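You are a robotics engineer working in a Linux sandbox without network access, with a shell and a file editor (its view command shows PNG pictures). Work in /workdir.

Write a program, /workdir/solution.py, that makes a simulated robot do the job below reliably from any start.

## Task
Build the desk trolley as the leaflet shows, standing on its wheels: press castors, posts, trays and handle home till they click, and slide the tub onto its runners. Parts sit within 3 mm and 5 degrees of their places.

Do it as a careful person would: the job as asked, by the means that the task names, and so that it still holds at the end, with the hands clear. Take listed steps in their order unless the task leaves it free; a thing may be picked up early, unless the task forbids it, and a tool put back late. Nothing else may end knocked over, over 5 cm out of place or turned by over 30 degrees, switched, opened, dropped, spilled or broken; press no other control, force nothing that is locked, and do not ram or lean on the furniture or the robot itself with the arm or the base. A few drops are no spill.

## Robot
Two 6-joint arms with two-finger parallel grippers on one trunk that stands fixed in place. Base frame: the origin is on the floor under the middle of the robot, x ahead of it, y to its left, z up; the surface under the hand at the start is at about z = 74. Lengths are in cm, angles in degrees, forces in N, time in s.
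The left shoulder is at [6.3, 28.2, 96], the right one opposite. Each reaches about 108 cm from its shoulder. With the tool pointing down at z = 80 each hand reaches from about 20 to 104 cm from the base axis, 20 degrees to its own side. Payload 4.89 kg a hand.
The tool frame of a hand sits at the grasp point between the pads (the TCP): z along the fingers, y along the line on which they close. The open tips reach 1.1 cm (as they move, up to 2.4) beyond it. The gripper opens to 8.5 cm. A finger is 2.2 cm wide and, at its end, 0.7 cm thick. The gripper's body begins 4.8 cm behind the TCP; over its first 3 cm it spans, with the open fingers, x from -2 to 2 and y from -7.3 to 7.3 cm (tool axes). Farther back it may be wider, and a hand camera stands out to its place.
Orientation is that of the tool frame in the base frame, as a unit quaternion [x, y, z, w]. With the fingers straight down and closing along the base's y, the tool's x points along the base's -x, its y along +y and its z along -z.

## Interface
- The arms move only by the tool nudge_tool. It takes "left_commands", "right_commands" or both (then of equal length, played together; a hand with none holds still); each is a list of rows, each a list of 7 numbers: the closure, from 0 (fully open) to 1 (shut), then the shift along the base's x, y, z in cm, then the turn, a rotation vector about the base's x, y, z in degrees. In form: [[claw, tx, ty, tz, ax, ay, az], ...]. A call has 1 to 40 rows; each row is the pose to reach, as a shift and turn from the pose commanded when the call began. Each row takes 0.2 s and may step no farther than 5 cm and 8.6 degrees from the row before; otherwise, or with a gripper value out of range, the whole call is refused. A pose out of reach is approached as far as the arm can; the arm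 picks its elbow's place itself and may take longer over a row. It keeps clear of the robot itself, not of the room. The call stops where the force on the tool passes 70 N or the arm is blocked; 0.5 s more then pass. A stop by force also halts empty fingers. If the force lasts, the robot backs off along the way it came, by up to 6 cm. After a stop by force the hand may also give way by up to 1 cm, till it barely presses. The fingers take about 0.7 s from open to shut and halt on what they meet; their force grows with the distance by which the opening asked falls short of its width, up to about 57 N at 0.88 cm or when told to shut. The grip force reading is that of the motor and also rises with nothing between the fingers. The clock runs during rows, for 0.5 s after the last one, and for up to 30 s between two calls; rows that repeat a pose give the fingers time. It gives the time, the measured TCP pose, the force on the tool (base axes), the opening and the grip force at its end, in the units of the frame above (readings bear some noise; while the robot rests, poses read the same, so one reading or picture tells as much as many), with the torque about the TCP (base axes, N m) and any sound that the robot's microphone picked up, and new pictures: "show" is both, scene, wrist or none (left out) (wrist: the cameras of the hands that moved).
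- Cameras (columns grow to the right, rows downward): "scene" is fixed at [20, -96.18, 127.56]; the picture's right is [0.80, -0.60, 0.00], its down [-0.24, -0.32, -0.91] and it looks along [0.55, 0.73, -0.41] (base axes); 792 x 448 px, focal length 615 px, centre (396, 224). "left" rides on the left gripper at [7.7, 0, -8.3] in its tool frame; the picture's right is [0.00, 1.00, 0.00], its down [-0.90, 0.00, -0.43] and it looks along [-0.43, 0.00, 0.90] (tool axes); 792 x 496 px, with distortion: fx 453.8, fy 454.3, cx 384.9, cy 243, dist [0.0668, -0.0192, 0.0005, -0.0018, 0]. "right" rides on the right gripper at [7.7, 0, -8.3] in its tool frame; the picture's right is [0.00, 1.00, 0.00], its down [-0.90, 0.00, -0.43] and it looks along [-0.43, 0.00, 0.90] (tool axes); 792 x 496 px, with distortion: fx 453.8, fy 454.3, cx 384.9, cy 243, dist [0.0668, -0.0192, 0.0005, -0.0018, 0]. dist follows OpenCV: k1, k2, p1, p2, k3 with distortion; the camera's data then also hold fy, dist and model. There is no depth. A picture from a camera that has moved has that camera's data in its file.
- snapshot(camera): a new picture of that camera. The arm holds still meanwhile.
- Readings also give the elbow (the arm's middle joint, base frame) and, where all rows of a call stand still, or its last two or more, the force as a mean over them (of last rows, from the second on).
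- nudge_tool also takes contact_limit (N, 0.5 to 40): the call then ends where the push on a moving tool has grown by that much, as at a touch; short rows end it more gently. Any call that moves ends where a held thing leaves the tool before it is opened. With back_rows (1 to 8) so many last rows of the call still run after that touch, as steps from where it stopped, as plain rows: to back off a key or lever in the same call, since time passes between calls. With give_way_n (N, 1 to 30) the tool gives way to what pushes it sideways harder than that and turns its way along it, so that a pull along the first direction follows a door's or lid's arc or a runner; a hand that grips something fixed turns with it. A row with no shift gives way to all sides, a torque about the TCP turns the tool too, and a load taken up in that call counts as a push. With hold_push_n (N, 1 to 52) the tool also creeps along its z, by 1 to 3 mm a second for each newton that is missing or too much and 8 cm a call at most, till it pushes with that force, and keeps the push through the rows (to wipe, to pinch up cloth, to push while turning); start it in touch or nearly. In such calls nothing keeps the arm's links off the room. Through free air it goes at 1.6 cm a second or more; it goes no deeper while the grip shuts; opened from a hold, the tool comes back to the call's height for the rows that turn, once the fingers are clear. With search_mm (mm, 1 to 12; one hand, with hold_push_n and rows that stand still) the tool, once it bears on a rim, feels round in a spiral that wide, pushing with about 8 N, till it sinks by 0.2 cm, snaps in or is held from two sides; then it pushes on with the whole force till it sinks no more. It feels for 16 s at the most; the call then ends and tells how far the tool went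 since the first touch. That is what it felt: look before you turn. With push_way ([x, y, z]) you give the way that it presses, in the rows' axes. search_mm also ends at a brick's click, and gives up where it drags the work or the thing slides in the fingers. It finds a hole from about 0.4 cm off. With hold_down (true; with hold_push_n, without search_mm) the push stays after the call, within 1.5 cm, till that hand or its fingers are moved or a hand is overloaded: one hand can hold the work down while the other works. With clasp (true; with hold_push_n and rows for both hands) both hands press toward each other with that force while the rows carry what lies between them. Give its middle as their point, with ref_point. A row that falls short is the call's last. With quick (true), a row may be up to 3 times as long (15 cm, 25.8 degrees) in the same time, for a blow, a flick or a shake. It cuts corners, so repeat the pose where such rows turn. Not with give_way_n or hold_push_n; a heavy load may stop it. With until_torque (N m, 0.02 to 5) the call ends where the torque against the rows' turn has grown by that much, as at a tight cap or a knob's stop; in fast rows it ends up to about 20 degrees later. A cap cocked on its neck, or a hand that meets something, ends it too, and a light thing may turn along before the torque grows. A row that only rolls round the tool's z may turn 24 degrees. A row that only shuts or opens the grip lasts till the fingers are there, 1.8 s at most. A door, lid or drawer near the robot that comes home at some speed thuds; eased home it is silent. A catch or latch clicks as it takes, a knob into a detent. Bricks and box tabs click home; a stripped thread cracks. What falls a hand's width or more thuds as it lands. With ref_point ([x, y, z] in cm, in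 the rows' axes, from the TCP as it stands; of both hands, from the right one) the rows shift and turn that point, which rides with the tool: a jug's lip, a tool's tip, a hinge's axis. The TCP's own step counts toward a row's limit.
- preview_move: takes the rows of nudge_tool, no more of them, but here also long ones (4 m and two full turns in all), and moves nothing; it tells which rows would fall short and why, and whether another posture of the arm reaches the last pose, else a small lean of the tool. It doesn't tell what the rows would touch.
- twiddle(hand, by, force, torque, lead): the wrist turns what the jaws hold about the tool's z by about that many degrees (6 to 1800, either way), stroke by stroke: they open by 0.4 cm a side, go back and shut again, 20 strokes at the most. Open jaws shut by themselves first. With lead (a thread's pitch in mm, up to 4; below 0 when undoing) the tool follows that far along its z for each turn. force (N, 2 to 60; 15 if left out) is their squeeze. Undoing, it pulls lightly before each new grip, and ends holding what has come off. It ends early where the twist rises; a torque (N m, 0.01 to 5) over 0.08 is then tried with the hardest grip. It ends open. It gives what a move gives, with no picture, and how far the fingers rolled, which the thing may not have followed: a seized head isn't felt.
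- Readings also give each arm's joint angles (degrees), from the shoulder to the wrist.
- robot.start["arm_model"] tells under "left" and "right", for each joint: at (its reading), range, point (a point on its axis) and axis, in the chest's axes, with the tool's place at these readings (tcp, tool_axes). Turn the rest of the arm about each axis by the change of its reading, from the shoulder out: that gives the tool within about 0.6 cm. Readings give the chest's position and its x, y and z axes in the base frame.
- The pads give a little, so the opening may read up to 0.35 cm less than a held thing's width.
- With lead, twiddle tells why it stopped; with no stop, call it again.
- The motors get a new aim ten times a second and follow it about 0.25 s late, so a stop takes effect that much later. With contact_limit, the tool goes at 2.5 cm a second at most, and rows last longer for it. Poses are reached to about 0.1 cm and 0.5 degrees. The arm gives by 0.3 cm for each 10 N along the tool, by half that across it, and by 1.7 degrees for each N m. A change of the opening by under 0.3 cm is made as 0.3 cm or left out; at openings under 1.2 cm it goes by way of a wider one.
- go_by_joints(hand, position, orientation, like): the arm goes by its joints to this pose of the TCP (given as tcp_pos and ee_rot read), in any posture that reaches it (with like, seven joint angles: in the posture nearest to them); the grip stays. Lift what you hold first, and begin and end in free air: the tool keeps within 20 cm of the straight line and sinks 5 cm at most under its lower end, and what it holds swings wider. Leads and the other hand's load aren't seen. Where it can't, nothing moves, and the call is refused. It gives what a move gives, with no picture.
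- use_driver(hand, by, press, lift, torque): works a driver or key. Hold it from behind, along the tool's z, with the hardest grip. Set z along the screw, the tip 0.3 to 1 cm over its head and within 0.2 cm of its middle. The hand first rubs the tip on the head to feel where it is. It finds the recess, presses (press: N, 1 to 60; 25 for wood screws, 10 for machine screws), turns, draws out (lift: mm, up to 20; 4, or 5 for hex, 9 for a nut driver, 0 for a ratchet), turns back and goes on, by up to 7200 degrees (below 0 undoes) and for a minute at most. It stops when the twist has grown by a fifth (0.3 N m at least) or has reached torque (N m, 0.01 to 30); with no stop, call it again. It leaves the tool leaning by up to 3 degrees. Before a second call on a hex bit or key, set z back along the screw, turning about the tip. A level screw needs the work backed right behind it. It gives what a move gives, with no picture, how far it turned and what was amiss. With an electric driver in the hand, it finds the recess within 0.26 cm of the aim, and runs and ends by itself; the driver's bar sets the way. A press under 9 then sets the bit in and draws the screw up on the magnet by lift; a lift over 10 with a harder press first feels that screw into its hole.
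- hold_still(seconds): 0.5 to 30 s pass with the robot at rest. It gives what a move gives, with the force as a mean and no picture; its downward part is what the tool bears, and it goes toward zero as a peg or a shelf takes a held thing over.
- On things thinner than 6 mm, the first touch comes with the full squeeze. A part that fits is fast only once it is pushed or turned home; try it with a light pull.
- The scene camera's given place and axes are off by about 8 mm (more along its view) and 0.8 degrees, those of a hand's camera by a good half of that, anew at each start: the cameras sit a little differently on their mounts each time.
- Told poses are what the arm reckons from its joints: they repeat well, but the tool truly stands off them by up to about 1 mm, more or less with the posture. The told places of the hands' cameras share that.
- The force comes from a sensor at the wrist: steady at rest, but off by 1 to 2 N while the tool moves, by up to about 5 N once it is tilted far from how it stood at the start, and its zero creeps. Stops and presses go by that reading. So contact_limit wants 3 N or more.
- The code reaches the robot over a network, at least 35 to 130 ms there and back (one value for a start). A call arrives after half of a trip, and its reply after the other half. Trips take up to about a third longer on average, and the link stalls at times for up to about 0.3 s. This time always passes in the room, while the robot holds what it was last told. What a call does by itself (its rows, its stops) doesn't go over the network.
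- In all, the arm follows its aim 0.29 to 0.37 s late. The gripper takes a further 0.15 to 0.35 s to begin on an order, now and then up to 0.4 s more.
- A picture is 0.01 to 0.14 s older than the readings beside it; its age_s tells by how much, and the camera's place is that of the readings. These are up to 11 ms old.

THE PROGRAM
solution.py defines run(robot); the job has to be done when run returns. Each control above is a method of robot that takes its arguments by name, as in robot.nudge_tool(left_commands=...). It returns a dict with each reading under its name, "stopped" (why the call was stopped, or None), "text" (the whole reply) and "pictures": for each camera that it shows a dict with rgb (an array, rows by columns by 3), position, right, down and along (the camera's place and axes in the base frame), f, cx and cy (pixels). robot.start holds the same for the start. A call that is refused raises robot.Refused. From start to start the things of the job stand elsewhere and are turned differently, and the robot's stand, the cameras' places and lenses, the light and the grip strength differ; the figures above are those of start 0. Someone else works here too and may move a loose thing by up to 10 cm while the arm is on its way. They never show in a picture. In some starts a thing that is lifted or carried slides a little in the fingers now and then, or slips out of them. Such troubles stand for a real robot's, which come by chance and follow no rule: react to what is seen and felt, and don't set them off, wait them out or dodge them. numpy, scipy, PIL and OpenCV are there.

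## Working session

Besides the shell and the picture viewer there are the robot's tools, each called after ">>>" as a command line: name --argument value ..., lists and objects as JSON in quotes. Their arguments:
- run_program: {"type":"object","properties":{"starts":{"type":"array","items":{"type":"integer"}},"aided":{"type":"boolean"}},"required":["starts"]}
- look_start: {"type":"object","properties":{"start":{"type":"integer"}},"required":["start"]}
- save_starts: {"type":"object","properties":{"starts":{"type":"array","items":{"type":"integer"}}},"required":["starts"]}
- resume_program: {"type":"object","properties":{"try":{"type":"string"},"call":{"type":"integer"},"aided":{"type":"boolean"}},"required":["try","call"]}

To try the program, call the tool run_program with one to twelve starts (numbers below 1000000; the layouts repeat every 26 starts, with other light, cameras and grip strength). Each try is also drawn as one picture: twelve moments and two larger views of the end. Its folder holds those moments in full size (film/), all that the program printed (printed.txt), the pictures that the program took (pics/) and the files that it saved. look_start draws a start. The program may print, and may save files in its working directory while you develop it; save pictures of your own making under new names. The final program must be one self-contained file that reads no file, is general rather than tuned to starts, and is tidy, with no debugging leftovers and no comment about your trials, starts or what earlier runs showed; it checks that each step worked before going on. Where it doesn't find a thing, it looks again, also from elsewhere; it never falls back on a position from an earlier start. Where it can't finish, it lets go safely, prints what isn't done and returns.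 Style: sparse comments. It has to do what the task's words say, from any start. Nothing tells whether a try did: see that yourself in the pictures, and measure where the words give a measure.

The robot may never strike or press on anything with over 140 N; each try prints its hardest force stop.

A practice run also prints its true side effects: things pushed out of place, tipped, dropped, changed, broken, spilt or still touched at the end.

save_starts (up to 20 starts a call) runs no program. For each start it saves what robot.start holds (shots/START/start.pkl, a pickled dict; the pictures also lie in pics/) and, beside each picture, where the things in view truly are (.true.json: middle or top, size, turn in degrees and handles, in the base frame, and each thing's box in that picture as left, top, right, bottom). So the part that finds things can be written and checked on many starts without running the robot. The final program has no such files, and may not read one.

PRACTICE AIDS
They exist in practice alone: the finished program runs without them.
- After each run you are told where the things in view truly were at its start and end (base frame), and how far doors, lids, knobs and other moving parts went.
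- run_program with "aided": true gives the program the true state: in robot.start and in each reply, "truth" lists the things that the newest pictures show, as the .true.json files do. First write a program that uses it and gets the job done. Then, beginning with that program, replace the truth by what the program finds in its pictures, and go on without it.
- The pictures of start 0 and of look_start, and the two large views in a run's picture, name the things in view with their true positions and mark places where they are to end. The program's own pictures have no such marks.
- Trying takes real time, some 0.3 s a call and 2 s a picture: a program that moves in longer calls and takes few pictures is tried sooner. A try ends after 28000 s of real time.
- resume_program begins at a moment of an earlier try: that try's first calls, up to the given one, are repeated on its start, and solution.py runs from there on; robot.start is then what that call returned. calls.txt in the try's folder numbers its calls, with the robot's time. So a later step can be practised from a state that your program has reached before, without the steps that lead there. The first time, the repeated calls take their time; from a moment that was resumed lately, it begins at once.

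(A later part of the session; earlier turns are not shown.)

View /workdir/tmp/a.png

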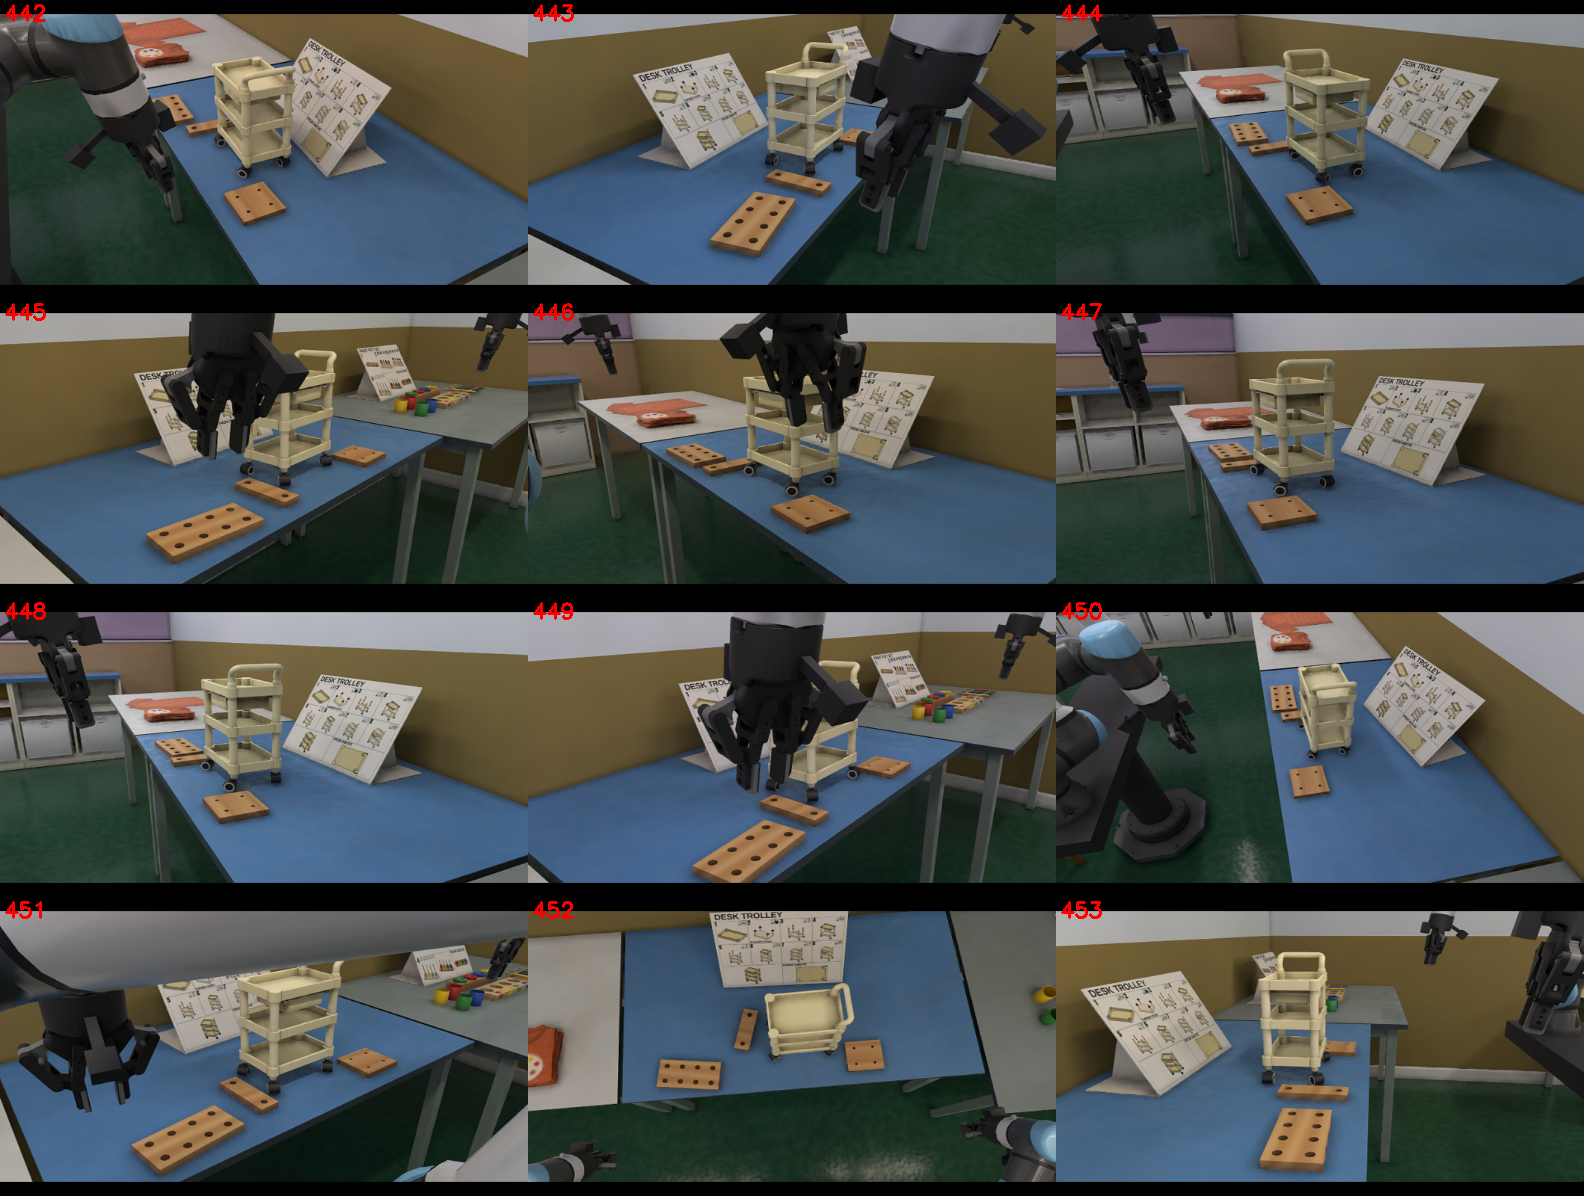

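>>> run_program --starts '[454,455,456,457,458,459,460,461,462,463,464,465]'

```text
start 454: the program ran to its end; ended at 3197 s after 1352 calls; force stops 0; side effects: none; picture: runs/099_start454/film.png
truly, at the start (base frame, cm): desk trolley base middle [81.5, -6.5, 75.3], turned -90.0 degrees; small hanging tub middle [74.6, -45.2, 75.8], turned -126.0 degrees; small castor middle [64.9, -16.2, 74.7], turned -66.0 degrees; small castor middle [84.0, -25.5, 74.7], turned 87.0 degrees; small castor middle [69.1, -12.3, 74.7], turned -101.0 degrees; small castor middle [69.3, 0.0, 74.7], turned 154.0 degrees; short post middle [71.5, 32.9, 79.5], turned -86.0 degrees; short post middle [71.8, 27.9, 79.5], turned -86.0 degrees; short post middle [72.1, 22.9, 79.5], turned -86.0 degrees; short post middle [72.5, 17.9, 79.5], turned -86.0 degrees; desk trolley shelf middle [90.1, 19.1, 75.3], turned -86.0 degrees; desk trolley top middle [97.8, -36.0, 75.8], turned 77.0 degrees; small push handle middle [70.9, 8.8, 78.3], turned -89.0 degrees; short post middle [76.9, 33.2, 79.5], turned -86.0 degrees; short post middle [77.2, 28.2, 79.5], turned -86.0 degrees; short post middle [77.5, 23.2, 79.5], turned -86.0 degrees
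truly, at the end (base frame, cm): desk trolley base middle [78.2, -6.9, 80.4], turned 91.0 degrees; small hanging tub middle [78.2, -7.0, 97.0], turned -89.0 degrees; small castor middle [72.6, -16.2, 78.2], turned -124.0 degrees; small castor middle [72.4, 2.2, 78.2], turned 139.0 degrees; short post middle [72.4, 2.2, 95.5], turned 154.0 degrees; short post middle [72.4, 2.2, 85.4], turned -55.0 degrees; short post middle [72.6, -16.2, 85.4], turned -12.0 degrees; desk trolley shelf middle [78.2, -6.9, 90.5], turned -89.0 degrees; desk trolley top middle [78.2, -6.9, 100.1], turned 90.0 degrees; small push handle middle [78.2, 3.5, 104.4], turned 90.0 degrees; short post middle [83.8, 2.3, 95.5], turned 48.0 degrees; short post middle [72.6, -16.2, 95.5], turned -42.0 degrees; short post middle [83.8, 2.3, 85.4], turned -9.0 degrees; castor block middle [69.5, -27.0, 74.8], turned -90.0 degrees
truly, parts that move: small castor wheel turns from 0 (shut) to 360 (open) degrees: -5.2 at the start, -9.9 to 72 on the way, 49.8 at the end; small castor hood turns from 0 (shut) to 360 (open) degrees: 0 at the start, -118.5 to 139.9 on the way, 38.9 at the end
the fingers didn't get to the castor
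the tub can't be gripped as it has to be
the tub can't be gripped as it has to be
the tub can't be gripped as it has to be
The trolley is built.

start 455: the program ran to its end; ended at 1513 s after 824 calls; force stops 0; side effects: none; picture: runs/099_start455/film.png
truly, at the start (base frame, cm): desk trolley base middle [86.5, -16.5, 75.3], turned -90.0 degrees; small hanging tub middle [73.9, -53.4, 75.8], turned -91.0 degrees; small castor middle [83.6, -32.2, 74.7], turned -125.0 degrees; small castor middle [69.0, -22.9, 74.7], turned -106.0 degrees; small castor middle [87.7, -31.6, 74.7], turned 74.0 degrees; short post middle [75.3, 24.0, 79.5], turned -103.0 degrees; short post middle [74.2, 19.2, 79.5], turned -103.0 degrees; short post middle [73.1, 14.3, 79.5], turned -103.0 degrees; short post middle [72.0, 9.4, 79.5], turned -103.0 degrees; desk trolley shelf middle [93.2, 19.5, 75.3], turned 93.0 degrees; desk trolley top middle [94.4, -55.3, 75.8], turned 88.0 degrees; small push handle middle [82.3, -0.9, 78.3], turned -89.0 degrees; short post middle [80.5, 22.8, 79.5], turned -103.0 degrees; short post middle [79.4, 18.0, 79.5], turned -103.0 degrees; short post middle [78.3, 13.1, 79.5], turned -103.0 degrees; short post middle [77.2, 8.2, 79.5], turned -103.0 degrees
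truly, at the end (base frame, cm): desk trolley base middle [84.0, -15.6, 80.4], turned 89.0 degrees; short post middle [89.9, -6.5, 95.5], turned -165.0 degrees; short post middle [78.1, -24.7, 95.5], turned 61.0 degrees; short post middle [78.5, -6.3, 85.4], turned 144.0 degrees; short post middle [78.1, -24.7, 85.4], turned -119.0 degrees; desk trolley shelf middle [84.0, -15.6, 90.5], turned 89.0 degrees; desk trolley top middle [84.0, -15.6, 100.1], turned -91.0 degrees; small push handle middle [83.8, -26.0, 104.4], turned -91.0 degrees; short post middle [78.5, -6.3, 95.5], turned -166.0 degrees; short post middle [89.5, -24.9, 95.5], turned -178.0 degrees; short post middle [89.5, -24.9, 85.4], turned 77.0 degrees; castor block middle [74.5, -37.0, 74.8], turned -90.0 degrees
truly, parts that move: small castor hood turns from 0 (shut) to 360 (open) degrees: 0 at the start, -203.4 to 171.4 on the way, 148.7 at the end; small castor wheel turns from 0 (shut) to 360 (open) degrees: 3.5 at the start, -51.7 to 56.4 on the way, 35.5 at the end; small castor hood turns from 0 (shut) to 360 (open) degrees: -169 at the start, -171.2 to -169 on the way, -171 at the end; small castor hood turns from 0 (shut) to 360 (open) degrees: 150.7 at the start, 148.7 to 167.8 on the way, 165.3 at the end; small castor hood turns from 0 (shut) to 360 (open) degrees: -174.4 at the start, -174.4 to -174.4 on the way, -174.4 at the end; small castor hood turns from 0 (shut) to 360 (open) degrees: 148 at the start, 148 to 166 on the way, 162.4 at the end; small castor hood turns from 0 (shut) to 360 (open) degrees: -174.3 at the start, -174.3 to -174.3 on the way, -174.3 at the end; small castor hood turns from 0 (shut) to 360 (open) degrees: -173.5 at the start, -173.5 to -173.5 on the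 way, -173.5 at the end
The trolley is built.

start 456: the program ran to its end; ended at 1587 s after 896 calls; force stops 0; side effects: none; picture: runs/099_start456/film.png
truly, at the start (base frame, cm): desk trolley base middle [86.5, -16.5, 75.3], turned -90.0 degrees; small hanging tub middle [87.2, -61.3, 75.8], turned -91.0 degrees; small castor middle [76.2, -23.2, 74.6], turned 9.0 degrees; small castor middle [72.9, -16.9, 74.7], turned -61.0 degrees; small castor middle [71.3, -8.1, 74.7], turned -116.0 degrees; small castor middle [74.5, -47.2, 74.6], turned 99.0 degrees; short post middle [70.8, 25.9, 79.5], turned -91.0 degrees; short post middle [70.8, 20.9, 79.5], turned -91.0 degrees; short post middle [70.7, 15.9, 79.5], turned -91.0 degrees; short post middle [70.6, 10.9, 79.5], turned -91.0 degrees; desk trolley shelf middle [101.6, 19.3, 75.3], turned -37.0 degrees; desk trolley top middle [93.7, -39.9, 75.8], turned 96.0 degrees; small push handle middle [100.7, -15.9, 75.7], turned 3.0 degrees; short post middle [76.2, 25.9, 79.5], turned -91.0 degrees; short post middle [76.2, 20.9, 79.5], turned -91.0 degrees; short post middle [76.1, 15.9, 79.5], turned -91.0 degrees
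truly, at the end (base frame, cm): desk trolley base middle [84.1, -14.4, 80.4], turned 89.0 degrees; small hanging tub middle [84.0, -14.5, 97.0], turned -91.0 degrees; small castor middle [78.5, -5.1, 78.2], turned 134.0 degrees; short post middle [78.5, -5.1, 95.5], turned -45.0 degrees; short post middle [78.2, -23.5, 95.5], turned 13.0 degrees; short post middle [78.5, -5.1, 85.4], turned 31.0 degrees; short post middle [78.3, -23.5, 85.4], turned 59.0 degrees; desk trolley shelf middle [84.1, -14.4, 90.5], turned -91.0 degrees; desk trolley top middle [84.1, -14.4, 100.1], turned 89.0 degrees; small push handle middle [84.2, -3.9, 104.4], turned 89.0 degrees; short post middle [89.6, -23.6, 95.5], turned -15.0 degrees; short post middle [89.9, -5.2, 85.4], turned -152.0 degrees; short post middle [89.7, -23.6, 85.4], turned -108.0 degrees; castor block middle [74.5, -37.0, 74.8], turned -90.0 degrees
truly, parts that move: small castor hood turns from 0 (shut) to 360 (open) degrees: 9.8 at the start, -126.9 to 115 on the way, -39.6 at the end
The trolley is built.

start 457: the program ran to its end; ended at 1466 s after 846 calls; force stops 0; side effects: none; picture: runs/099_start457/film.png
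truly, at the start (base frame, cm): desk trolley base middle [81.5, -11.5, 75.3], turned -90.0 degrees; small hanging tub middle [70.2, -52.6, 75.8], turned -83.0 degrees; small castor middle [93.1, -15.8, 74.7], turned -114.0 degrees; small castor middle [91.1, -25.5, 74.7], turned 54.0 degrees; small castor middle [65.5, -9.8, 74.7], turned 95.0 degrees; small castor middle [69.1, -21.6, 74.6], turned -69.0 degrees; short post middle [66.1, 33.6, 79.5], turned -78.0 degrees; short post middle [67.2, 28.7, 79.5], turned -78.0 degrees; short post middle [68.2, 23.8, 79.5], turned -78.0 degrees; short post middle [69.3, 18.9, 79.5], turned -78.0 degrees; desk trolley shelf middle [96.5, 29.2, 75.3], turned 53.0 degrees; desk trolley top middle [91.8, -49.9, 75.8], turned -16.0 degrees; small push handle middle [63.8, 5.1, 75.7], turned -163.0 degrees; short post middle [71.4, 34.7, 79.5], turned -78.0 degrees; short post middle [72.4, 29.8, 79.5], turned -78.0 degrees; short post middle [73.5, 24.9, 79.5], turned -78.0 degrees
truly, at the end (base frame, cm): desk trolley base middle [79.3, -11.3, 80.4], turned 91.0 degrees; small hanging tub middle [79.3, -11.3, 97.0], turned -89.0 degrees; small castor middle [73.4, -2.2, 78.2], turned 143.0 degrees; small castor middle [73.8, -20.6, 78.2], turned -143.0 degrees; short post middle [73.4, -2.2, 95.5], turned 45.0 degrees; short post middle [85.2, -20.4, 95.5], turned -47.0 degrees; short post middle [84.8, -2.0, 85.4], turned -61.0 degrees; short post middle [85.2, -20.4, 85.4], turned -32.0 degrees; desk trolley shelf middle [79.3, -11.3, 90.5], turned 91.0 degrees; desk trolley top middle [79.3, -11.3, 100.1], turned -89.0 degrees; small push handle middle [79.5, -21.7, 104.4], turned -89.0 degrees; short post middle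 [84.8, -2.0, 95.5], turned -17.0 degrees; short post middle [73.8, -20.6, 95.5], turned 12.0 degrees; short post middle [73.4, -2.2, 85.4], turned -45.0 degrees; short post middle [73.8, -20.6, 85.4], turned -52.0 degrees; castor block middle [69.5, -32.0, 74.8], turned -90.0 degrees
The trolley is built.

start 458: the program ran to its end; ended at 1523 s after 862 calls; force stops 0; side effects: none; picture: runs/099_start458/film.png
truly, at the start (base frame, cm): desk trolley base middle [81.5, -11.5, 75.3], turned -90.0 degrees; small hanging tub middle [70.8, -52.1, 75.8], turned -101.0 degrees; small castor middle [69.5, -15.7, 74.7], turned 103.0 degrees; small castor middle [69.1, -4.8, 74.7], turned 105.0 degrees; small castor middle [62.0, -38.4, 74.7], turned -87.0 degrees; small castor middle [98.6, -12.6, 74.7], turned 139.0 degrees; short post middle [69.0, 30.2, 79.5], turned -82.0 degrees; short post middle [69.6, 25.2, 79.5], turned -82.0 degrees; short post middle [70.3, 20.3, 79.5], turned -82.0 degrees; short post middle [71.0, 15.3, 79.5], turned -82.0 degrees; desk trolley shelf middle [94.6, 28.6, 75.3], turned 22.0 degrees; desk trolley top middle [91.3, -46.0, 75.8], turned 112.0 degrees; small push handle middle [78.4, 4.7, 78.3], turned -86.0 degrees; short post middle [74.3, 30.9, 79.5], turned -82.0 degrees; short post middle [75.0, 25.9, 79.5], turned -82.0 degrees; short post middle [75.7, 21.0, 79.5], turned -82.0 degrees
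truly, at the end (base frame, cm): desk trolley base middle [80.3, -11.4, 80.4], turned 93.0 degrees; small hanging tub middle [80.3, -11.4, 97.0], turned 93.0 degrees; small castor middle [74.1, -2.6, 78.2], turned 137.0 degrees; small castor middle [75.1, -20.9, 78.2], turned -139.0 degrees; short post middle [74.1, -2.6, 95.5], turned 41.0 degrees; short post middle [75.1, -20.9, 95.5], turned 132.0 degrees; short post middle [74.1, -2.6, 85.4], turned -122.0 degrees; short post middle [75.1, -20.9, 85.4], turned -63.0 degrees; desk trolley shelf middle [80.3, -11.4, 90.5], turned 93.0 degrees; desk trolley top middle [80.3, -11.4, 100.1], turned -87.0 degrees; small push handle middle [80.9, -21.8, 104.4], turned -87.0 degrees; short post middle [86.5, -20.3, 95.5], turned 6.0 degrees; short post middle [86.5, -20.3, 85.4], turned -51.0 degrees; castor block middle [69.5, -32.0, 74.8], turned -90.0 degrees
The trolley is built.

start 459: the program ran to its end; ended at 1794 s after 964 calls; force stops 0; side effects: none; picture: runs/099_start459/film.png
truly, at the start (base frame, cm): desk trolley base middle [86.5, -1.5, 75.3], turned -90.0 degrees; small hanging tub middle [73.9, -50.7, 75.8], turned -167.0 degrees; small castor middle [75.7, -3.7, 74.7], turned -77.0 degrees; small castor middle [77.5, -33.6, 74.7], turned -139.0 degrees; small castor middle [65.1, -23.4, 74.6], turned 19.0 degrees; small castor middle [70.1, 0.1, 74.7], turned -80.0 degrees; short post middle [71.2, 42.9, 79.5], turned -96.0 degrees; short post middle [70.7, 37.9, 79.5], turned -96.0 degrees; short post middle [70.2, 32.9, 79.5], turned -96.0 degrees; short post middle [69.7, 28.0, 79.5], turned -96.0 degrees; desk trolley shelf middle [98.2, 36.1, 75.3], turned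 68.0 degrees; desk trolley top middle [95.1, -29.7, 75.8], turned -22.0 degrees; small push handle middle [101.7, 9.6, 75.7], turned -22.0 degrees; short post middle [76.6, 42.3, 79.5], turned -96.0 degrees; short post middle [76.1, 37.4, 79.5], turned -96.0 degrees; short post middle [75.6, 32.4, 79.5], turned -96.0 degrees
truly, at the end (base frame, cm): desk trolley base middle [83.7, -1.4, 80.4], turned 90.0 degrees; small hanging tub middle [83.7, -1.3, 97.0], turned -90.0 degrees; small castor middle [78.0, 7.8, 78.2], turned 137.0 degrees; small castor middle [78.0, -10.6, 78.2], turned -133.0 degrees; short post middle [78.0, 7.8, 95.5], turned 68.0 degrees; short post middle [89.4, 7.8, 95.5], turned -69.0 degrees; short post middle [78.0, 7.8, 85.4], turned -66.0 degrees; short post middle [89.4, -10.6, 85.4], turned -159.0 degrees; desk trolley shelf middle [83.7, -1.4, 90.5], turned 90.0 degrees; desk trolley top middle [83.7, -1.4, 100.1], turned -90.0 degrees; small push handle middle [83.6, -11.8, 104.4], turned -90.0 degrees; short post middle [78.0, -10.6, 95.5], turned -23.0 degrees; short post middle [89.4, -10.6, 95.5], turned 116.0 degrees; short post middle [78.0, -10.6, 85.4], turned 31.0 degrees; short post middle [89.4, 7.8, 85.4], turned 25.0 degrees; post block middle [73.2, 35.2, 74.9], turned -96.0 degrees
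the post slipped out of the fingers
The trolley is built.

start 460: the program ran to its end; ended at 1750 s after 973 calls; force stops 0; side effects: none; picture: runs/099_start460/film.png
truly, at the start (base frame, cm): desk trolley base middle [81.5, -11.5, 75.3], turned -90.0 degrees; small hanging tub middle [73.2, -50.0, 75.8], turned -88.0 degrees; small castor middle [79.3, -33.7, 74.7], turned -97.0 degrees; small castor middle [65.5, -13.0, 74.7], turned 63.0 degrees; small castor middle [63.9, -6.4, 74.7], turned 16.0 degrees; small castor middle [68.5, -20.6, 74.7], turned 92.0 degrees; short post middle [67.1, 28.2, 79.5], turned -100.0 degrees; short post middle [66.3, 23.2, 79.5], turned -100.0 degrees; short post middle [65.5, 18.3, 79.5], turned -100.0 degrees; short post middle [64.6, 13.4, 79.5], turned -100.0 degrees; desk trolley shelf middle [92.6, 24.6, 75.3], turned -149.0 degrees; desk trolley top middle [92.0, -49.7, 75.8], turned 79.0 degrees; small push handle middle [96.7, -10.6, 75.7], turned -163.0 degrees; short post middle [72.5, 27.3, 79.5], turned -100.0 degrees; short post middle [71.6, 22.3, 79.5], turned -100.0 degrees; short post middle [70.8, 17.4, 79.5], turned -100.0 degrees
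truly, at the end (base frame, cm): desk trolley base middle [79.3, -11.1, 80.4], turned 90.0 degrees; small hanging tub middle [79.3, -11.0, 97.0], turned -90.0 degrees; small castor middle [73.7, -20.3, 78.2], turned -124.0 degrees; small castor middle [73.6, -1.9, 78.2], turned 136.0 degrees; short post middle [73.6, -1.9, 95.5], turned -98.0 degrees; short post middle [73.7, -20.3, 95.5], turned 79.0 degrees; short post middle [73.6, -1.9, 85.4], turned 51.0 degrees; short post middle [73.7, -20.3, 85.4], turned 127.0 degrees; desk trolley shelf middle [79.3, -11.1, 90.5], turned -90.0 degrees; desk trolley top middle [79.3, -11.1, 100.1], turned -90.0 degrees; small push handle middle [79.4, -21.5, 104.4], turned -90.0 degrees; short post middle [85.1, -20.3, 95.5], turned 65.0 degrees; short post middle [85.1, -20.3, 85.4], turned 7.0 degrees; castor block middle [69.5, -32.0, 74.8], turned -90.0 degrees; post block middle [68.5, 20.3, 74.9], turned -100.0 degrees
the castor is not where it was
The trolley is built.

start 461: the program ran to its end; ended at 1899 s after 1035 calls; force stops 0; side effects: none; picture: runs/099_start461/film.png
truly, at the start (base frame, cm): desk trolley base middle [81.5, -11.5, 75.3], turned -90.0 degrees; small hanging tub middle [69.4, -57.5, 75.8], turned 13.0 degrees; small castor middle [71.4, -46.4, 74.6], turned -30.0 degrees; small castor middle [63.0, -42.7, 74.7], turned 131.0 degrees; small castor middle [85.7, -31.9, 74.7], turned 105.0 degrees; small castor middle [69.3, -19.8, 74.7], turned -113.0 degrees; short post middle [67.7, 27.1, 79.5], turned -91.0 degrees; short post middle [67.6, 22.1, 79.5], turned -91.0 degrees; short post middle [67.5, 17.1, 79.5], turned -91.0 degrees; short post middle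 [67.4, 12.1, 79.5], turned -91.0 degrees; desk trolley shelf middle [97.8, 22.6, 75.3], turned 90.0 degrees; desk trolley top middle [87.8, -46.1, 75.8], turned 93.0 degrees; small push handle middle [83.9, 4.1, 75.7], turned -92.0 degrees; short post middle [73.1, 27.0, 79.5], turned -91.0 degrees; short post middle [73.0, 22.0, 79.5], turned -91.0 degrees; short post middle [72.9, 17.0, 79.5], turned -91.0 degrees
truly, at the end (base frame, cm): desk trolley base middle [79.5, -11.8, 80.4], turned 91.0 degrees; small hanging tub middle [64.0, -6.3, 75.8], turned 95.0 degrees; small castor middle [85.4, -20.9, 78.2], turned -36.0 degrees; small castor middle [73.5, -2.8, 78.2], turned 137.0 degrees; short post middle [73.5, -2.8, 95.5], turned 0.0 degrees; short post middle [74.0, -21.2, 95.5], turned 30.0 degrees; short post middle [73.5, -2.8, 85.4], turned 104.0 degrees; short post middle [74.0, -21.2, 85.4], turned 168.0 degrees; desk trolley shelf middle [79.5, -11.8, 90.5], turned 91.0 degrees; desk trolley top middle [79.5, -11.8, 100.1], turned -89.0 degrees; small push handle middle [79.7, -22.2, 104.4], turned -89.0 degrees; short post middle [84.9, -2.5, 95.5], turned 91.0 degrees; short post middle [85.4, -20.9, 95.5], turned -88.0 degrees; short post middle [85.4, -20.9, 85.4], turned 45.0 degrees; castor block middle [69.5, -32.0, 74.8], turned -90.0 degrees
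truly, parts that move: small castor wheel turns from 0 (shut) to 360 (open) degrees: -0.8 at the start, -1 to -0.2 on the way, -0.2 at the end; small castor hood turns from 0 (shut) to 360 (open) degrees: 0 at the start, -122.3 to 237.8 on the way, 237.8 at the end
the tub doesn't hang on its runners
the tub doesn't hang on its runners
the tub doesn't hang on its runners
the tub doesn't hang on its runners
the tub doesn't hang on its runners
the tub doesn't hang on its runners
the tub doesn't hang on its runners
Not done: pushing the tub in

start 462: the program ran to its end; ended at 1499 s after 828 calls; force stops 0; side effects: dt post1 on the floor; picture: runs/099_start462/film.png
truly, at the start (base frame, cm): desk trolley base middle [76.5, -11.5, 75.3], turned -90.0 degrees; small hanging tub middle [66.3, -52.5, 75.8], turned 91.0 degrees; small castor middle [59.5, -41.2, 74.7], turned -6.0 degrees; small castor middle [65.8, -12.7, 74.7], turned -162.0 degrees; small castor middle [59.8, -15.8, 74.7], turned 167.0 degrees; small castor middle [69.3, -41.3, 74.7], turned 175.0 degrees; short post middle [59.7, 27.4, 79.5], turned -84.0 degrees; short post middle [60.1, 22.4, 79.5], turned -84.0 degrees; short post middle [60.6, 17.4, 79.5], turned -84.0 degrees; short post middle [61.1, 12.4, 79.5], turned -84.0 degrees; desk trolley shelf middle [91.8, 31.9, 75.3], turned -159.0 degrees; desk trolley top middle [88.8, -51.1, 75.8], turned -13.0 degrees; small push handle middle [85.5, 12.0, 75.7], turned -56.0 degrees; short post middle [65.0, 27.9, 79.5], turned -84.0 degrees; short post middle [65.5, 22.9, 79.5], turned -84.0 degrees; short post middle [66.0, 17.9, 79.5], turned -84.0 degrees
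truly, at the end (base frame, cm): desk trolley base middle [74.7, -11.8, 80.4], turned 89.0 degrees; small hanging tub middle [66.3, -52.5, 75.8], turned 91.0 degrees; small castor middle [80.2, -21.2, 78.2], turned -50.0 degrees; small castor middle [69.2, -2.5, 78.2], turned 126.0 degrees; short post middle [36.5, 9.7, 1.0], turned -132.0 degrees; short post middle [68.8, -20.9, 95.5], turned -159.0 degrees; short post middle [69.2, -2.5, 85.4], turned 80.0 degrees; short post middle [68.8, -20.9, 85.4], turned -102.0 degrees; desk trolley shelf middle [74.7, -11.8, 90.5], turned -91.0 degrees; desk trolley top middle [88.8, -51.1, 75.8], turned -13.0 degrees; small push handle middle [85.5, 12.0, 75.7], turned -56.0 degrees; short post middle [80.5, -2.8, 95.5], turned -160.0 degrees; short post middle [80.2, -21.2, 95.5], turned 95.0 degrees; short post middle [80.6, -2.8, 85.4], turned -86.0 degrees; short post middle [80.2, -21.2, 85.4], turned -57.0 degrees; castor block middle [64.5, -32.0, 74.8], turned -90.0 degrees
the shelf slipped out of the fingers
the post slipped out of the fingers
no post is in view
no post is in view
no post is in view
no post is in view
no post is in view
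no post is in view
Not done: 1 x post, 1 x top, 1 x handle, 1 x tub

start 463: the program ran to its end; ended at 1770 s after 969 calls; force stops 0; side effects: none; picture: runs/099_start463/film.png
truly, at the start (base frame, cm): desk trolley base middle [86.5, -21.5, 75.3], turned -90.0 degrees; small hanging tub middle [78.6, -57.2, 75.8], turned 92.0 degrees; small castor middle [84.0, -43.9, 74.7], turned 122.0 degrees; small castor middle [97.5, -14.0, 74.7], turned -35.0 degrees; small castor middle [88.1, -39.6, 74.7], turned -134.0 degrees; small castor middle [68.7, -20.1, 74.7], turned 91.0 degrees; short post middle [74.6, 20.9, 79.5], turned -95.0 degrees; short post middle [74.2, 15.9, 79.5], turned -95.0 degrees; short post middle [73.8, 11.0, 79.5], turned -95.0 degrees; short post middle [73.3, 6.0, 79.5], turned -95.0 degrees; desk trolley shelf middle [91.6, 15.0, 75.3], turned -92.0 degrees; desk trolley top middle [101.5, -51.2, 75.8], turned -64.0 degrees; small push handle middle [86.5, -5.7, 75.9], turned 96.0 degrees; short post middle [80.0, 20.5, 79.5], turned -95.0 degrees; short post middle [79.6, 15.5, 79.5], turned -95.0 degrees; short post middle [79.1, 10.5, 79.5], turned -95.0 degrees
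truly, at the end (base frame, cm): desk trolley base middle [84.6, -20.4, 80.4], turned 93.0 degrees; small hanging tub middle [84.6, -20.3, 97.0], turned 92.0 degrees; small castor middle [78.5, -11.5, 78.2], turned 136.0 degrees; short post middle [78.5, -11.5, 95.5], turned 27.0 degrees; short post middle [79.4, -29.9, 95.5], turned 56.0 degrees; short post middle [78.5, -11.5, 85.4], turned -122.0 degrees; short post middle [79.4, -29.8, 85.4], turned -32.0 degrees; desk trolley shelf middle [84.6, -20.4, 90.5], turned -87.0 degrees; desk trolley top middle [84.7, -20.4, 100.1], turned -87.0 degrees; small push handle middle [85.1, -30.8, 104.4], turned -87.0 degrees; short post middle [90.7, -29.3, 95.5], turned -139.0 degrees; short post middle [90.7, -29.3, 85.4], turned -151.0 degrees; castor block middle [74.5, -42.0, 74.8], turned -90.0 degrees
The trolley is built.

start 464: the program ran to its end; ended at 1431 s after 775 calls; force stops 0; side effects: none; picture: runs/099_start464/film.png
truly, at the start (base frame, cm): desk trolley base middle [76.5, -16.5, 75.3], turned -90.0 degrees; small hanging tub middle [66.3, -62.2, 75.8], turned -152.0 degrees; small castor middle [62.6, -23.1, 74.7], turned 59.0 degrees; small castor middle [61.0, -27.6, 74.7], turned -142.0 degrees; small castor middle [58.2, -1.4, 74.7], turned -70.0 degrees; short post middle [62.6, 28.5, 79.5], turned -89.0 degrees; short post middle [62.7, 23.5, 79.5], turned -89.0 degrees; short post middle [62.7, 18.5, 79.5], turned -89.0 degrees; short post middle [62.8, 13.5, 79.5], turned -89.0 degrees; desk trolley shelf middle [85.6, 21.6, 75.3], turned 117.0 degrees; desk trolley top middle [91.8, -54.3, 75.8], turned 83.0 degrees; small push handle middle [76.1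, -0.9, 78.3], turned -86.0 degrees; short post middle [68.0, 28.6, 79.5], turned -89.0 degrees; short post middle [68.1, 23.6, 79.5], turned -89.0 degrees; short post middle [68.1, 18.6, 79.5], turned -89.0 degrees; short post middle [68.2, 13.6, 79.5], turned -89.0 degrees
truly, at the end (base frame, cm): desk trolley base middle [74.4, -17.1, 80.4], turned 90.0 degrees; small hanging tub middle [74.5, -17.0, 97.0], turned 90.0 degrees; small castor middle [68.8, -26.3, 78.2], turned -136.0 degrees; small castor middle [68.7, -7.9, 78.2], turned 128.0 degrees; short post middle [68.7, -7.9, 95.5], turned -74.0 degrees; short post middle [68.7, -26.3, 95.5], turned 33.0 degrees; short post middle [68.7, -7.9, 85.4], turned -150.0 degrees; short post middle [68.8, -26.3, 85.4], turned 15.0 degrees; desk trolley shelf middle [74.4, -17.1, 90.5], turned 90.0 degrees; desk trolley top middle [74.4, -17.1, 100.1], turned -90.0 degrees; small push handle middle [74.4, -27.5, 104.4], turned -90.0 degrees; short post middle [80.1, -26.3, 95.5], turned -59.0 degrees; short post middle [80.1, -26.3, 85.4], turned -75.0 degrees; castor block middle [64.5, -37.0, 74.8], turned -90.0 degrees; small castor hood middle [68.2, -25.9, 76.2], turned to 79.4 degrees (shut 0.0, open 360.0); small castor wheel middle [68.0, -25.8, 75.5], turned to 113.3 degrees (shut 0.0, open 360.0)
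truly, parts that move: small castor wheel turns from 0 (shut) to 360 (open) degrees: -1 at the start, -1 to 115.8 on the way, 113.3 at the end; small castor hood turns from 0 (shut) to 360 (open) degrees: 0 at the start, -147.5 to 98.4 on the way, 79.4 at the end; small castor hood turns from 0 (shut) to 360 (open) degrees: -0.4 at the start, -0.4 to -0.4 on the way, -0.4 at the end; small castor hood turns from 0 (shut) to 360 (open) degrees: 94.6 at the start, 94.6 to 94.6 on the way, 94.6 at the end; small castor hood turns from 0 (shut) to 360 (open) degrees: 2.5 at the start, 2.5 to 2.5 on the way, 2.5 at the end; small castor hood turns from 0 (shut) to 360 (open) degrees: 98.4 at the start, 98.4 to 98.4 on the way, 98.4 at the end; small castor hood turns from 0 (shut) to 360 (open) degrees: 93.3 at the start, 93.3 to 93.3 on the way, 93.3 at the end; small castor hood turns from 0 (shut) to 360 (open) degrees: 4.3 at the start, 4.3 to 4.3 on the way, 4.3 at the end
The trolley is built.

start 465: the program ran to its end; ended at 1712 s after 896 calls; force stops 0; side effects: none; picture: runs/099_start465/film.png
truly, at the start (base frame, cm): desk trolley base middle [86.5, -21.5, 75.3], turned -90.0 degrees; small hanging tub middle [88.9, -67.5, 75.8], turned -9.0 degrees; small castor middle [93.1, -48.3, 74.7], turned 156.0 degrees; small castor middle [89.3, -37.2, 74.7], turned -61.0 degrees; small castor middle [71.0, -22.7, 74.7], turned 36.0 degrees; small castor middle [98.1, -36.1, 74.7], turned -30.0 degrees; short post middle [76.6, 17.6, 79.5], turned -88.0 degrees; short post middle [76.8, 12.6, 79.5], turned -88.0 degrees; short post middle [76.9, 7.6, 79.5], turned -88.0 degrees; short post middle [77.0, 2.6, 79.5], turned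 -88.0 degrees; desk trolley shelf middle [98.5, 17.3, 75.3], turned 77.0 degrees; desk trolley top middle [109.0, -49.5, 75.8], turned -89.0 degrees; small push handle middle [100.8, -15.7, 75.7], turned -151.0 degrees; short post middle [82.0, 17.8, 79.5], turned -88.0 degrees; short post middle [82.2, 12.8, 79.5], turned -88.0 degrees; short post middle [82.3, 7.8, 79.5], turned -88.0 degrees
truly, at the end (base frame, cm): desk trolley base middle [84.3, -21.8, 80.4], turned 92.0 degrees; small hanging tub middle [84.3, -21.8, 97.0], turned 91.0 degrees; small castor middle [78.9, -31.2, 78.2], turned -132.0 degrees; small castor middle [78.4, -12.8, 78.2], turned 141.0 degrees; short post middle [78.4, -12.8, 95.5], turned 65.0 degrees; short post middle [78.9, -31.2, 95.5], turned 108.0 degrees; short post middle [78.4, -12.8, 85.4], turned -131.0 degrees; short post middle [78.9, -31.2, 85.4], turned -131.0 degrees; desk trolley shelf middle [84.3, -21.8, 90.5], turned 92.0 degrees; desk trolley top middle [84.3, -21.8, 100.1], turned -89.0 degrees; small push handle middle [84.6, -32.2, 104.4], turned -89.0 degrees; short post middle [90.3, -30.9, 95.5], turned -43.0 degrees; short post middle [90.3, -30.9, 85.4], turned 64.0 degrees; castor block middle [74.5, -42.0, 74.8], turned -90.0 degrees
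The trolley is built.
```

```bash
cd /workdir; for d in runs/099_*; do echo $d snaps $(grep -c 'heard.*snap' $d/log.txt) thud $(grep -c thud $d/log.txt); grep -E '!!|held th|travel|TEXT|thud' $d/log.txt | cut -c1-170 | head -14; done
```

```text
runs/099_start454 snaps 15 thud 0
[149 p42 49s] !! approach the fingers didn't get to the castor pics [41] scores [0.72]
[276 p67 74s]    STOP row 2 (right hand): the held th [62.58, -6.51, 79.95] [0.6, 0.7, -0.6]
[903 p160 698s] !! fetch the tub can't be gripped as it has to be pics [159] scores [0.76]
[1066 p196 1248s] !! fetch the tub can't be gripped as it has to be pics [195] scores [0.76]
[1234 p232 1764s] !! fetch the tub can't be gripped as it has to be pics [231] scores [0.84]
runs/099_start455 snaps 15 thud 0
runs/099_start456 snaps 15 thud 0
runs/099_start457 snaps 15 thud 0
runs/099_start458 snaps 15 thud 0
runs/099_start459 snaps 15 thud 0
[370 p68 61s]    STOP row 5 (left hand): the held thi [75.96, 25.47, 92.3] [-2.0, 0.7, -0.6]
[370 p68 61s]    travel left (75.58 32.38 87.15 y44.9 t160.0) -> (77.77 -10.59 92.45 y-134.7 t159.9) [2.92 3.  ] other (45.98 -45.99 104.05 y-170.1 t170.0)
[370 p68 61s] !! insert the post slipped out of the fingers pics [67] scores [0.79]
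runs/099_start460 snaps 15 thud 0
[65 p30 37s] !! approach the castor is not where it was pics [29] scores [0.07]
runs/099_start461 snaps 15 thud 0
[813 p134 111s] !! locate_tub the tub doesn't hang on its runners pics [132, 133] scores [0.33, 0.72]
[854 p148 116s] !! locate_tub the tub doesn't hang on its runners pics [146, 147] scores [0.25, 0.67]
[890 p162 121s] !! locate_tub the tub doesn't hang on its runners pics [160, 161] scores [0.26, 0.67]
[926 p176 125s] !! locate_tub the tub doesn't hang on its runners pics [174, 175] scores [0.25, 0.66]
[962 p190 130s] !! locate_tub the tub doesn't hang on its runners pics [188, 189] scores [0.24, 0.66]
[998 p204 134s] !! locate_tub the tub doesn't hang on its runners pics [202, 203] scores [0.24, 0.67]
[1034 p218 139s] !! locate_tub the tub doesn't hang on its runners pics [216, 217] scores [0.25, 0.66]
[1034 p218 139s] !! persist giving up pics [216, 217] scores [0.25, 0.66]
runs/099_start462 snaps 12 thud 2
[453 p82 66s]    STOP row 6 (left hand): the held thi [89.6, 38.05, 95.76] [0.1, 0.6, -0.3]
[453 p82 66s]    travel left (89.66 38.01 81.46 y-158.7 t174.9) -> (67.80 -11.34 95.98 y-90.9 t175.1) [-4.27  3.  ] other (46.01 -45.99 104.00 y-170.2 t170.3)
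[453 p82 66s] !! insert the shelf slipped out of the fingers pics [81] scores [0.74]
[657 p119 87s]    STOP row 8 (right hand): the held th [66.24, 6.64, 102.43] [-1.2, -0.6, 1.4]
[657 p119 87s]    heard: thud
[657 p119 87s]    travel right (59.75 27.32 87.14 y-74.9 t160.0) -> (69.17 -2.67 102.46 y-46.0 t159.9) [-0.06  3.  ] other (46.00 45.98 103.97 y169.5 t170.3)
[657 p119 87s] !! insert the post slipped out of the fingers pics [118] scores [0.77]
[658 p119 87s]    heard: thud, thud
[695 p134 102s] !! examine the post is not where it was pics [132, 131, 133] scores [0.08]
[695 p134 102s] !! fetch no post is in view pics [132, 131, 133] scores [0.08]
[723 p146 114s] !! fetch no post is in view pics [136, 135] scores [0.49]
[749 p158 127s] !! fetch no post is in view pics [148, 147] scores [0.39]
[775 p170 140s] !! fetch no post is in view pics [160, 159] scores [0.41]
[801 p182 155s] !! fetch no post is in view pics [172, 171] scores [0.43]
runs/099_start463 snaps 15 thud 0
runs/099_start464 snaps 15 thud 0
runs/099_start465 snaps 15 thud 0
[255 p54 57s]    STOP row 2 (right hand): the held th [67.74, -21.57, 79.73] [0.7, -0.6, -0.7]
```

```bash
cd /workdir; awk '/== step 17/,0' runs/099_start461/log.txt | cut -c1-250 | head -32; echo; awk '/== step 17/,0' runs/099_start454/log.txt | cut -c1-210 | head -60
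```

```text
[751 p123 103s] == step 17 wall 1256
[751 p123 103s] hang_tub
[760 p124 105s]    approach -> right tub(72.88 -62.38 74.08 y15.0 t0.2) G(w0.6 o3.0 c0.45) tool (71.17 -56.74 79.06 y14.9 t175.1) pics [123] scores [0.81]
[762 p124 105s]    close -> 0.68
[774 p127 108s]    measure -> tub(63.64 -12.05 95.57 y90.9 t0.3) base(79.07 -11.74 79.27 y-88.8 t0.2) hold [-0.27  5.62  5.3 ]  pics [124, 125, 126] scores [0.72, 0.68]
[778 p128 108s]    seen_hold -> (64.83 -11.97 95.63 y90.9 t0.2) (0.04 0.06 0.06 y0.0 t0.3) [ 0.33 -0.01 -0.01] pics [127] scores [0.82]
[778 p128 108s] steady left   3.0
[785 p129 109s]    approach -> left base(79.10 -11.71 79.23 y-88.7 t0.2) G(w0.6 o3.0 c0.29) tool (78.74 -1.78 102.96 y1.4 t174.8) pics [128] scores [0.73]
[788 p130 109s]    close -> 0.64
[789 p131 109s]    steady -> base(79.08 -11.78 79.27 y-88.8 t0.1) pics [130] scores [0.71]
[790 p132 109s]    seen_hold -> (64.90 -11.75 96.04 y90.9 t3.6) (0.26 -0.04 0.48 y0.0 t3.5) [-0.95  3.36  0.13] pics [131] scores [0.8]
[806 p132 109s]    enter -> True
[808 p132 109s] == step 18 wall 1365
[808 p132 109s] push_tub
[813 p134 111s] !! locate_tub the tub doesn't hang on its runners pics [132, 133] scores [0.33, 0.72]
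[813 p134 111s] recover
[850 p146 114s]    take_stock -> base(79.42 -11.78 79.12 y-88.6 t0.1) hanging tub(74.27 -11.88 95.28 y-88.5 t0.2) 3 0
[850 p146 114s] push_tub
[854 p148 116s] !! locate_tub the tub doesn't hang on its runners pics [146, 147] scores [0.25, 0.67]
[854 p148 116s] recover
[886 p160 119s]    take_stock -> base(79.43 -11.78 79.17 y-88.6 t0.1) hanging tub(74.29 -11.90 95.26 y-88.5 t0.2) 3 0
[886 p160 119s] push_tub
[890 p162 121s] !! locate_tub the tub doesn't hang on its runners pics [160, 161] scores [0.26, 0.67]
[890 p162 121s] recover
[922 p174 123s]    take_stock -> base(79.42 -11.79 79.15 y-88.5 t0.1) hanging tub(74.29 -11.91 95.27 y-88.5 t0.2) 3 0
[922 p174 123s] push_tub
[926 p176 125s] !! locate_tub the tub doesn't hang on its runners pics [174, 175] scores [0.25, 0.66]
[926 p176 125s] recover
[958 p188 128s]    take_stock -> base(79.42 -11.78 79.15 y-88.6 t0.1) hanging tub(74.29 -11.86 95.26 y-88.5 t0.2) 3 0
[958 p188 128s] push_tub
[962 p190 130s] !! locate_tub the tub doesn't hang on its runners pics [188, 189] scores [0.24, 0.66]
[962 p190 130s] recover

[773 p136 128s] == step 17 wall 1320
[773 p136 128s] hang_tub
[780 p139 134s]    examine -> tub(74.46 -45.33 74.12 y-125.8 t0.3) pics [138, 136, 137] scores [0.9]
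[786 p140 136s]    approach -> right tub(74.56 -45.18 74.06 y-125.8 t0.1) G(w0.6 o3.0 c0.00) tool (79.16 -48.98 78.07 y-125.9 t170.2) pics [139] scores [0.8]
[788 p140 136s]    close -> 0.64
[789 p140 136s] put_aside right
[789 p140 230s] set_down right (74.40 -46.40 73.97 y-120.0 t0.0)
[791 p140 230s]    STOP row 12 (right hand): touch; the [79.38, -49.81, 78.05] [0.2, 0.0, 0.6]
[791 p140 230s]    relax (79.38 -49.79 78.08 y-120.6 t170.1) [ 0.6 -1.6 -0.1] True
[802 p143 233s]    examine -> tub(74.46 -46.61 74.07 y-120.4 t0.2) pics [140, 142, 141] scores [0.82]
[808 p144 235s]    approach -> right tub(74.53 -46.51 74.05 y-120.3 t0.3) G(w0.6 o3.0 c0.00) tool (79.46 -49.69 78.10 y-120.3 t170.3) pics [143] scores [0.83]
[810 p144 235s]    close -> 0.64
[811 p144 235s] put_aside right
[811 p144 321s] set_down right (74.40 -46.40 73.97 y-120.0 t0.0)
[813 p144 321s]    STOP row 12 (right hand): touch; the [79.31, -49.62, 78.07] [-0.5, -0.4, 0.7]
[813 p144 321s]    relax (79.31 -49.60 78.10 y-120.4 t170.2) [-0.1 -2.   0. ] True
[824 p147 325s]    examine -> tub(74.31 -46.57 74.10 y-120.2 t0.3) pics [144, 146, 145] scores [0.82]
[830 p148 326s]    approach -> right tub(74.37 -46.45 74.03 y-120.1 t0.3) G(w0.6 o3.0 c0.00) tool (79.32 -49.62 78.09 y-119.7 t170.4) pics [147] scores [0.8]
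[832 p148 326s]    close -> 0.64
[833 p148 326s] put_aside right
[833 p148 412s] set_down right (74.40 -46.40 73.97 y-120.0 t0.0)
[835 p148 412s]    STOP row 12 (right hand): touch; the [79.3, -49.55, 78.16] [-0.4, -0.3, 1.3]
[835 p148 412s]    relax (79.30 -49.53 78.19 y-119.9 t170.2) [ 0.  -1.9  0.6] True
[846 p151 415s]    examine -> tub(74.29 -46.57 74.11 y-119.7 t0.3) pics [148, 150, 149] scores [0.8]
[851 p152 417s]    approach -> right tub(74.39 -46.42 74.04 y-119.7 t0.3) G(w0.6 o3.0 c0.00) tool (79.42 -49.69 77.99 y-119.6 t169.9) pics [151] scores [0.84]
[853 p152 417s]    close -> 0.64
[854 p152 417s] put_aside right
[854 p152 507s] set_down right (74.40 -46.40 73.97 y-120.0 t0.0)
[856 p152 507s]    relax (79.38 -49.69 78.02 y-119.9 t169.9) [-0.1 -3.1  3. ] True
[867 p155 511s]    examine -> tub(74.43 -46.55 74.05 y60.2 t0.2) pics [152, 154, 153] scores [0.81]
[873 p156 513s]    approach -> right tub(74.46 -46.49 74.02 y60.3 t0.2) G(w0.6 o3.0 c0.00) tool (69.13 -43.78 78.05 y-119.5 t170.1) pics [155] scores [0.78]
[875 p156 513s]    close -> 0.64
[876 p156 513s] put_aside right
[876 p156 605s] set_down right (74.40 -46.40 73.97 y60.0 t0.0)
[878 p156 605s]    STOP row 12 (right hand): touch; the [69.08, -43.7, 78.01] [0.5, -1.4, 0.7]
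[878 p156 605s]    relax (69.08 -43.68 78.04 y-119.6 t169.8) [ 0.9 -3.   0. ] True
[888 p159 608s]    examine -> tub(74.32 -46.40 74.06 y60.1 t0.2) pics [156, 157, 158] scores [0.84]
[894 p160 610s]    approach -> right tub(74.37 -46.35 74.04 y60.1 t0.3) G(w0.6 o3.0 c0.00) tool (69.06 -43.76 78.07 y-119.7 t169.5) pics [159] scores [0.76]
[896 p160 610s]    close -> 0.64
[897 p160 610s] put_aside right
[897 p160 698s] set_down right (74.40 -46.40 73.97 y60.0 t0.0)
[899 p160 698s]    STOP row 12 (right hand): touch; the [69.09, -43.82, 78.05] [0.5, -0.7, 0.3]
[899 p160 698s]    relax (69.09 -43.80 78.08 y-119.5 t169.4) [ 0.9 -2.3 -0.4] True
[903 p160 698s] !! fetch the tub can't be gripped as it has to be pics [159] scores [0.76]
[903 p160 698s] recover
[935 p172 701s]    take_stock -> base(78.21 -7.11 79.14 y90.6 t0.2) tub(74.34 -46.57 74.02 y60.1 t0.1) 3 0
[935 p172 701s] hang_tub
[942 p175 706s]    examine -> tub(74.35 -46.54 74.09 y-120.1 t0.4) pics [172, 174, 173] scores [0.83]
[949 p176 708s]    approach -> right tub(74.39 -46.42 74.04 y-119.8 t0.2) G(w0.6 o3.0 c0.00) tool (79.40 -49.63 78.10 y-119.5 t170.2) pics [175] scores [0.8]
[951 p176 708s]    close -> 0.64
[952 p176 708s] put_aside right
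[952 p176 794s] set_down right (74.40 -46.40 73.97 y-120.0 t0.0)
[954 p176 794s]    relax (79.40 -49.68 78.06 y-119.7 t170.0) [ 1.4 -2.8  3.6] True
[965 p179 798s]    examine -> tub(74.38 -46.64 74.09 y-119.7 t0.2) pics [176, 178, 177] scores [0.81]
[971 p180 800s]    approach -> right tub(74.47 -46.53 74.03 y-119.5 t0.3) G(w0.6 o3.0 c0.00) tool (79.41 -49.69 78.09 y-119.2 t170.0) pics [179] scores [0.8]
[973 p180 800s]    close -> 0.64
[974 p180 800s] put_aside right
[974 p180 890s] set_down right (74.40 -46.40 73.97 y-120.0 t0.0)
[976 p180 890s]    STOP row 12 (right hand): touch; the [79.26, -49.69, 78.21] [0.6, -0.3, 0.7]
[976 p180 890s]    relax (79.26 -49.67 78.24 y-119.9 t169.9) [ 1.  -1.9  0. ] True
```

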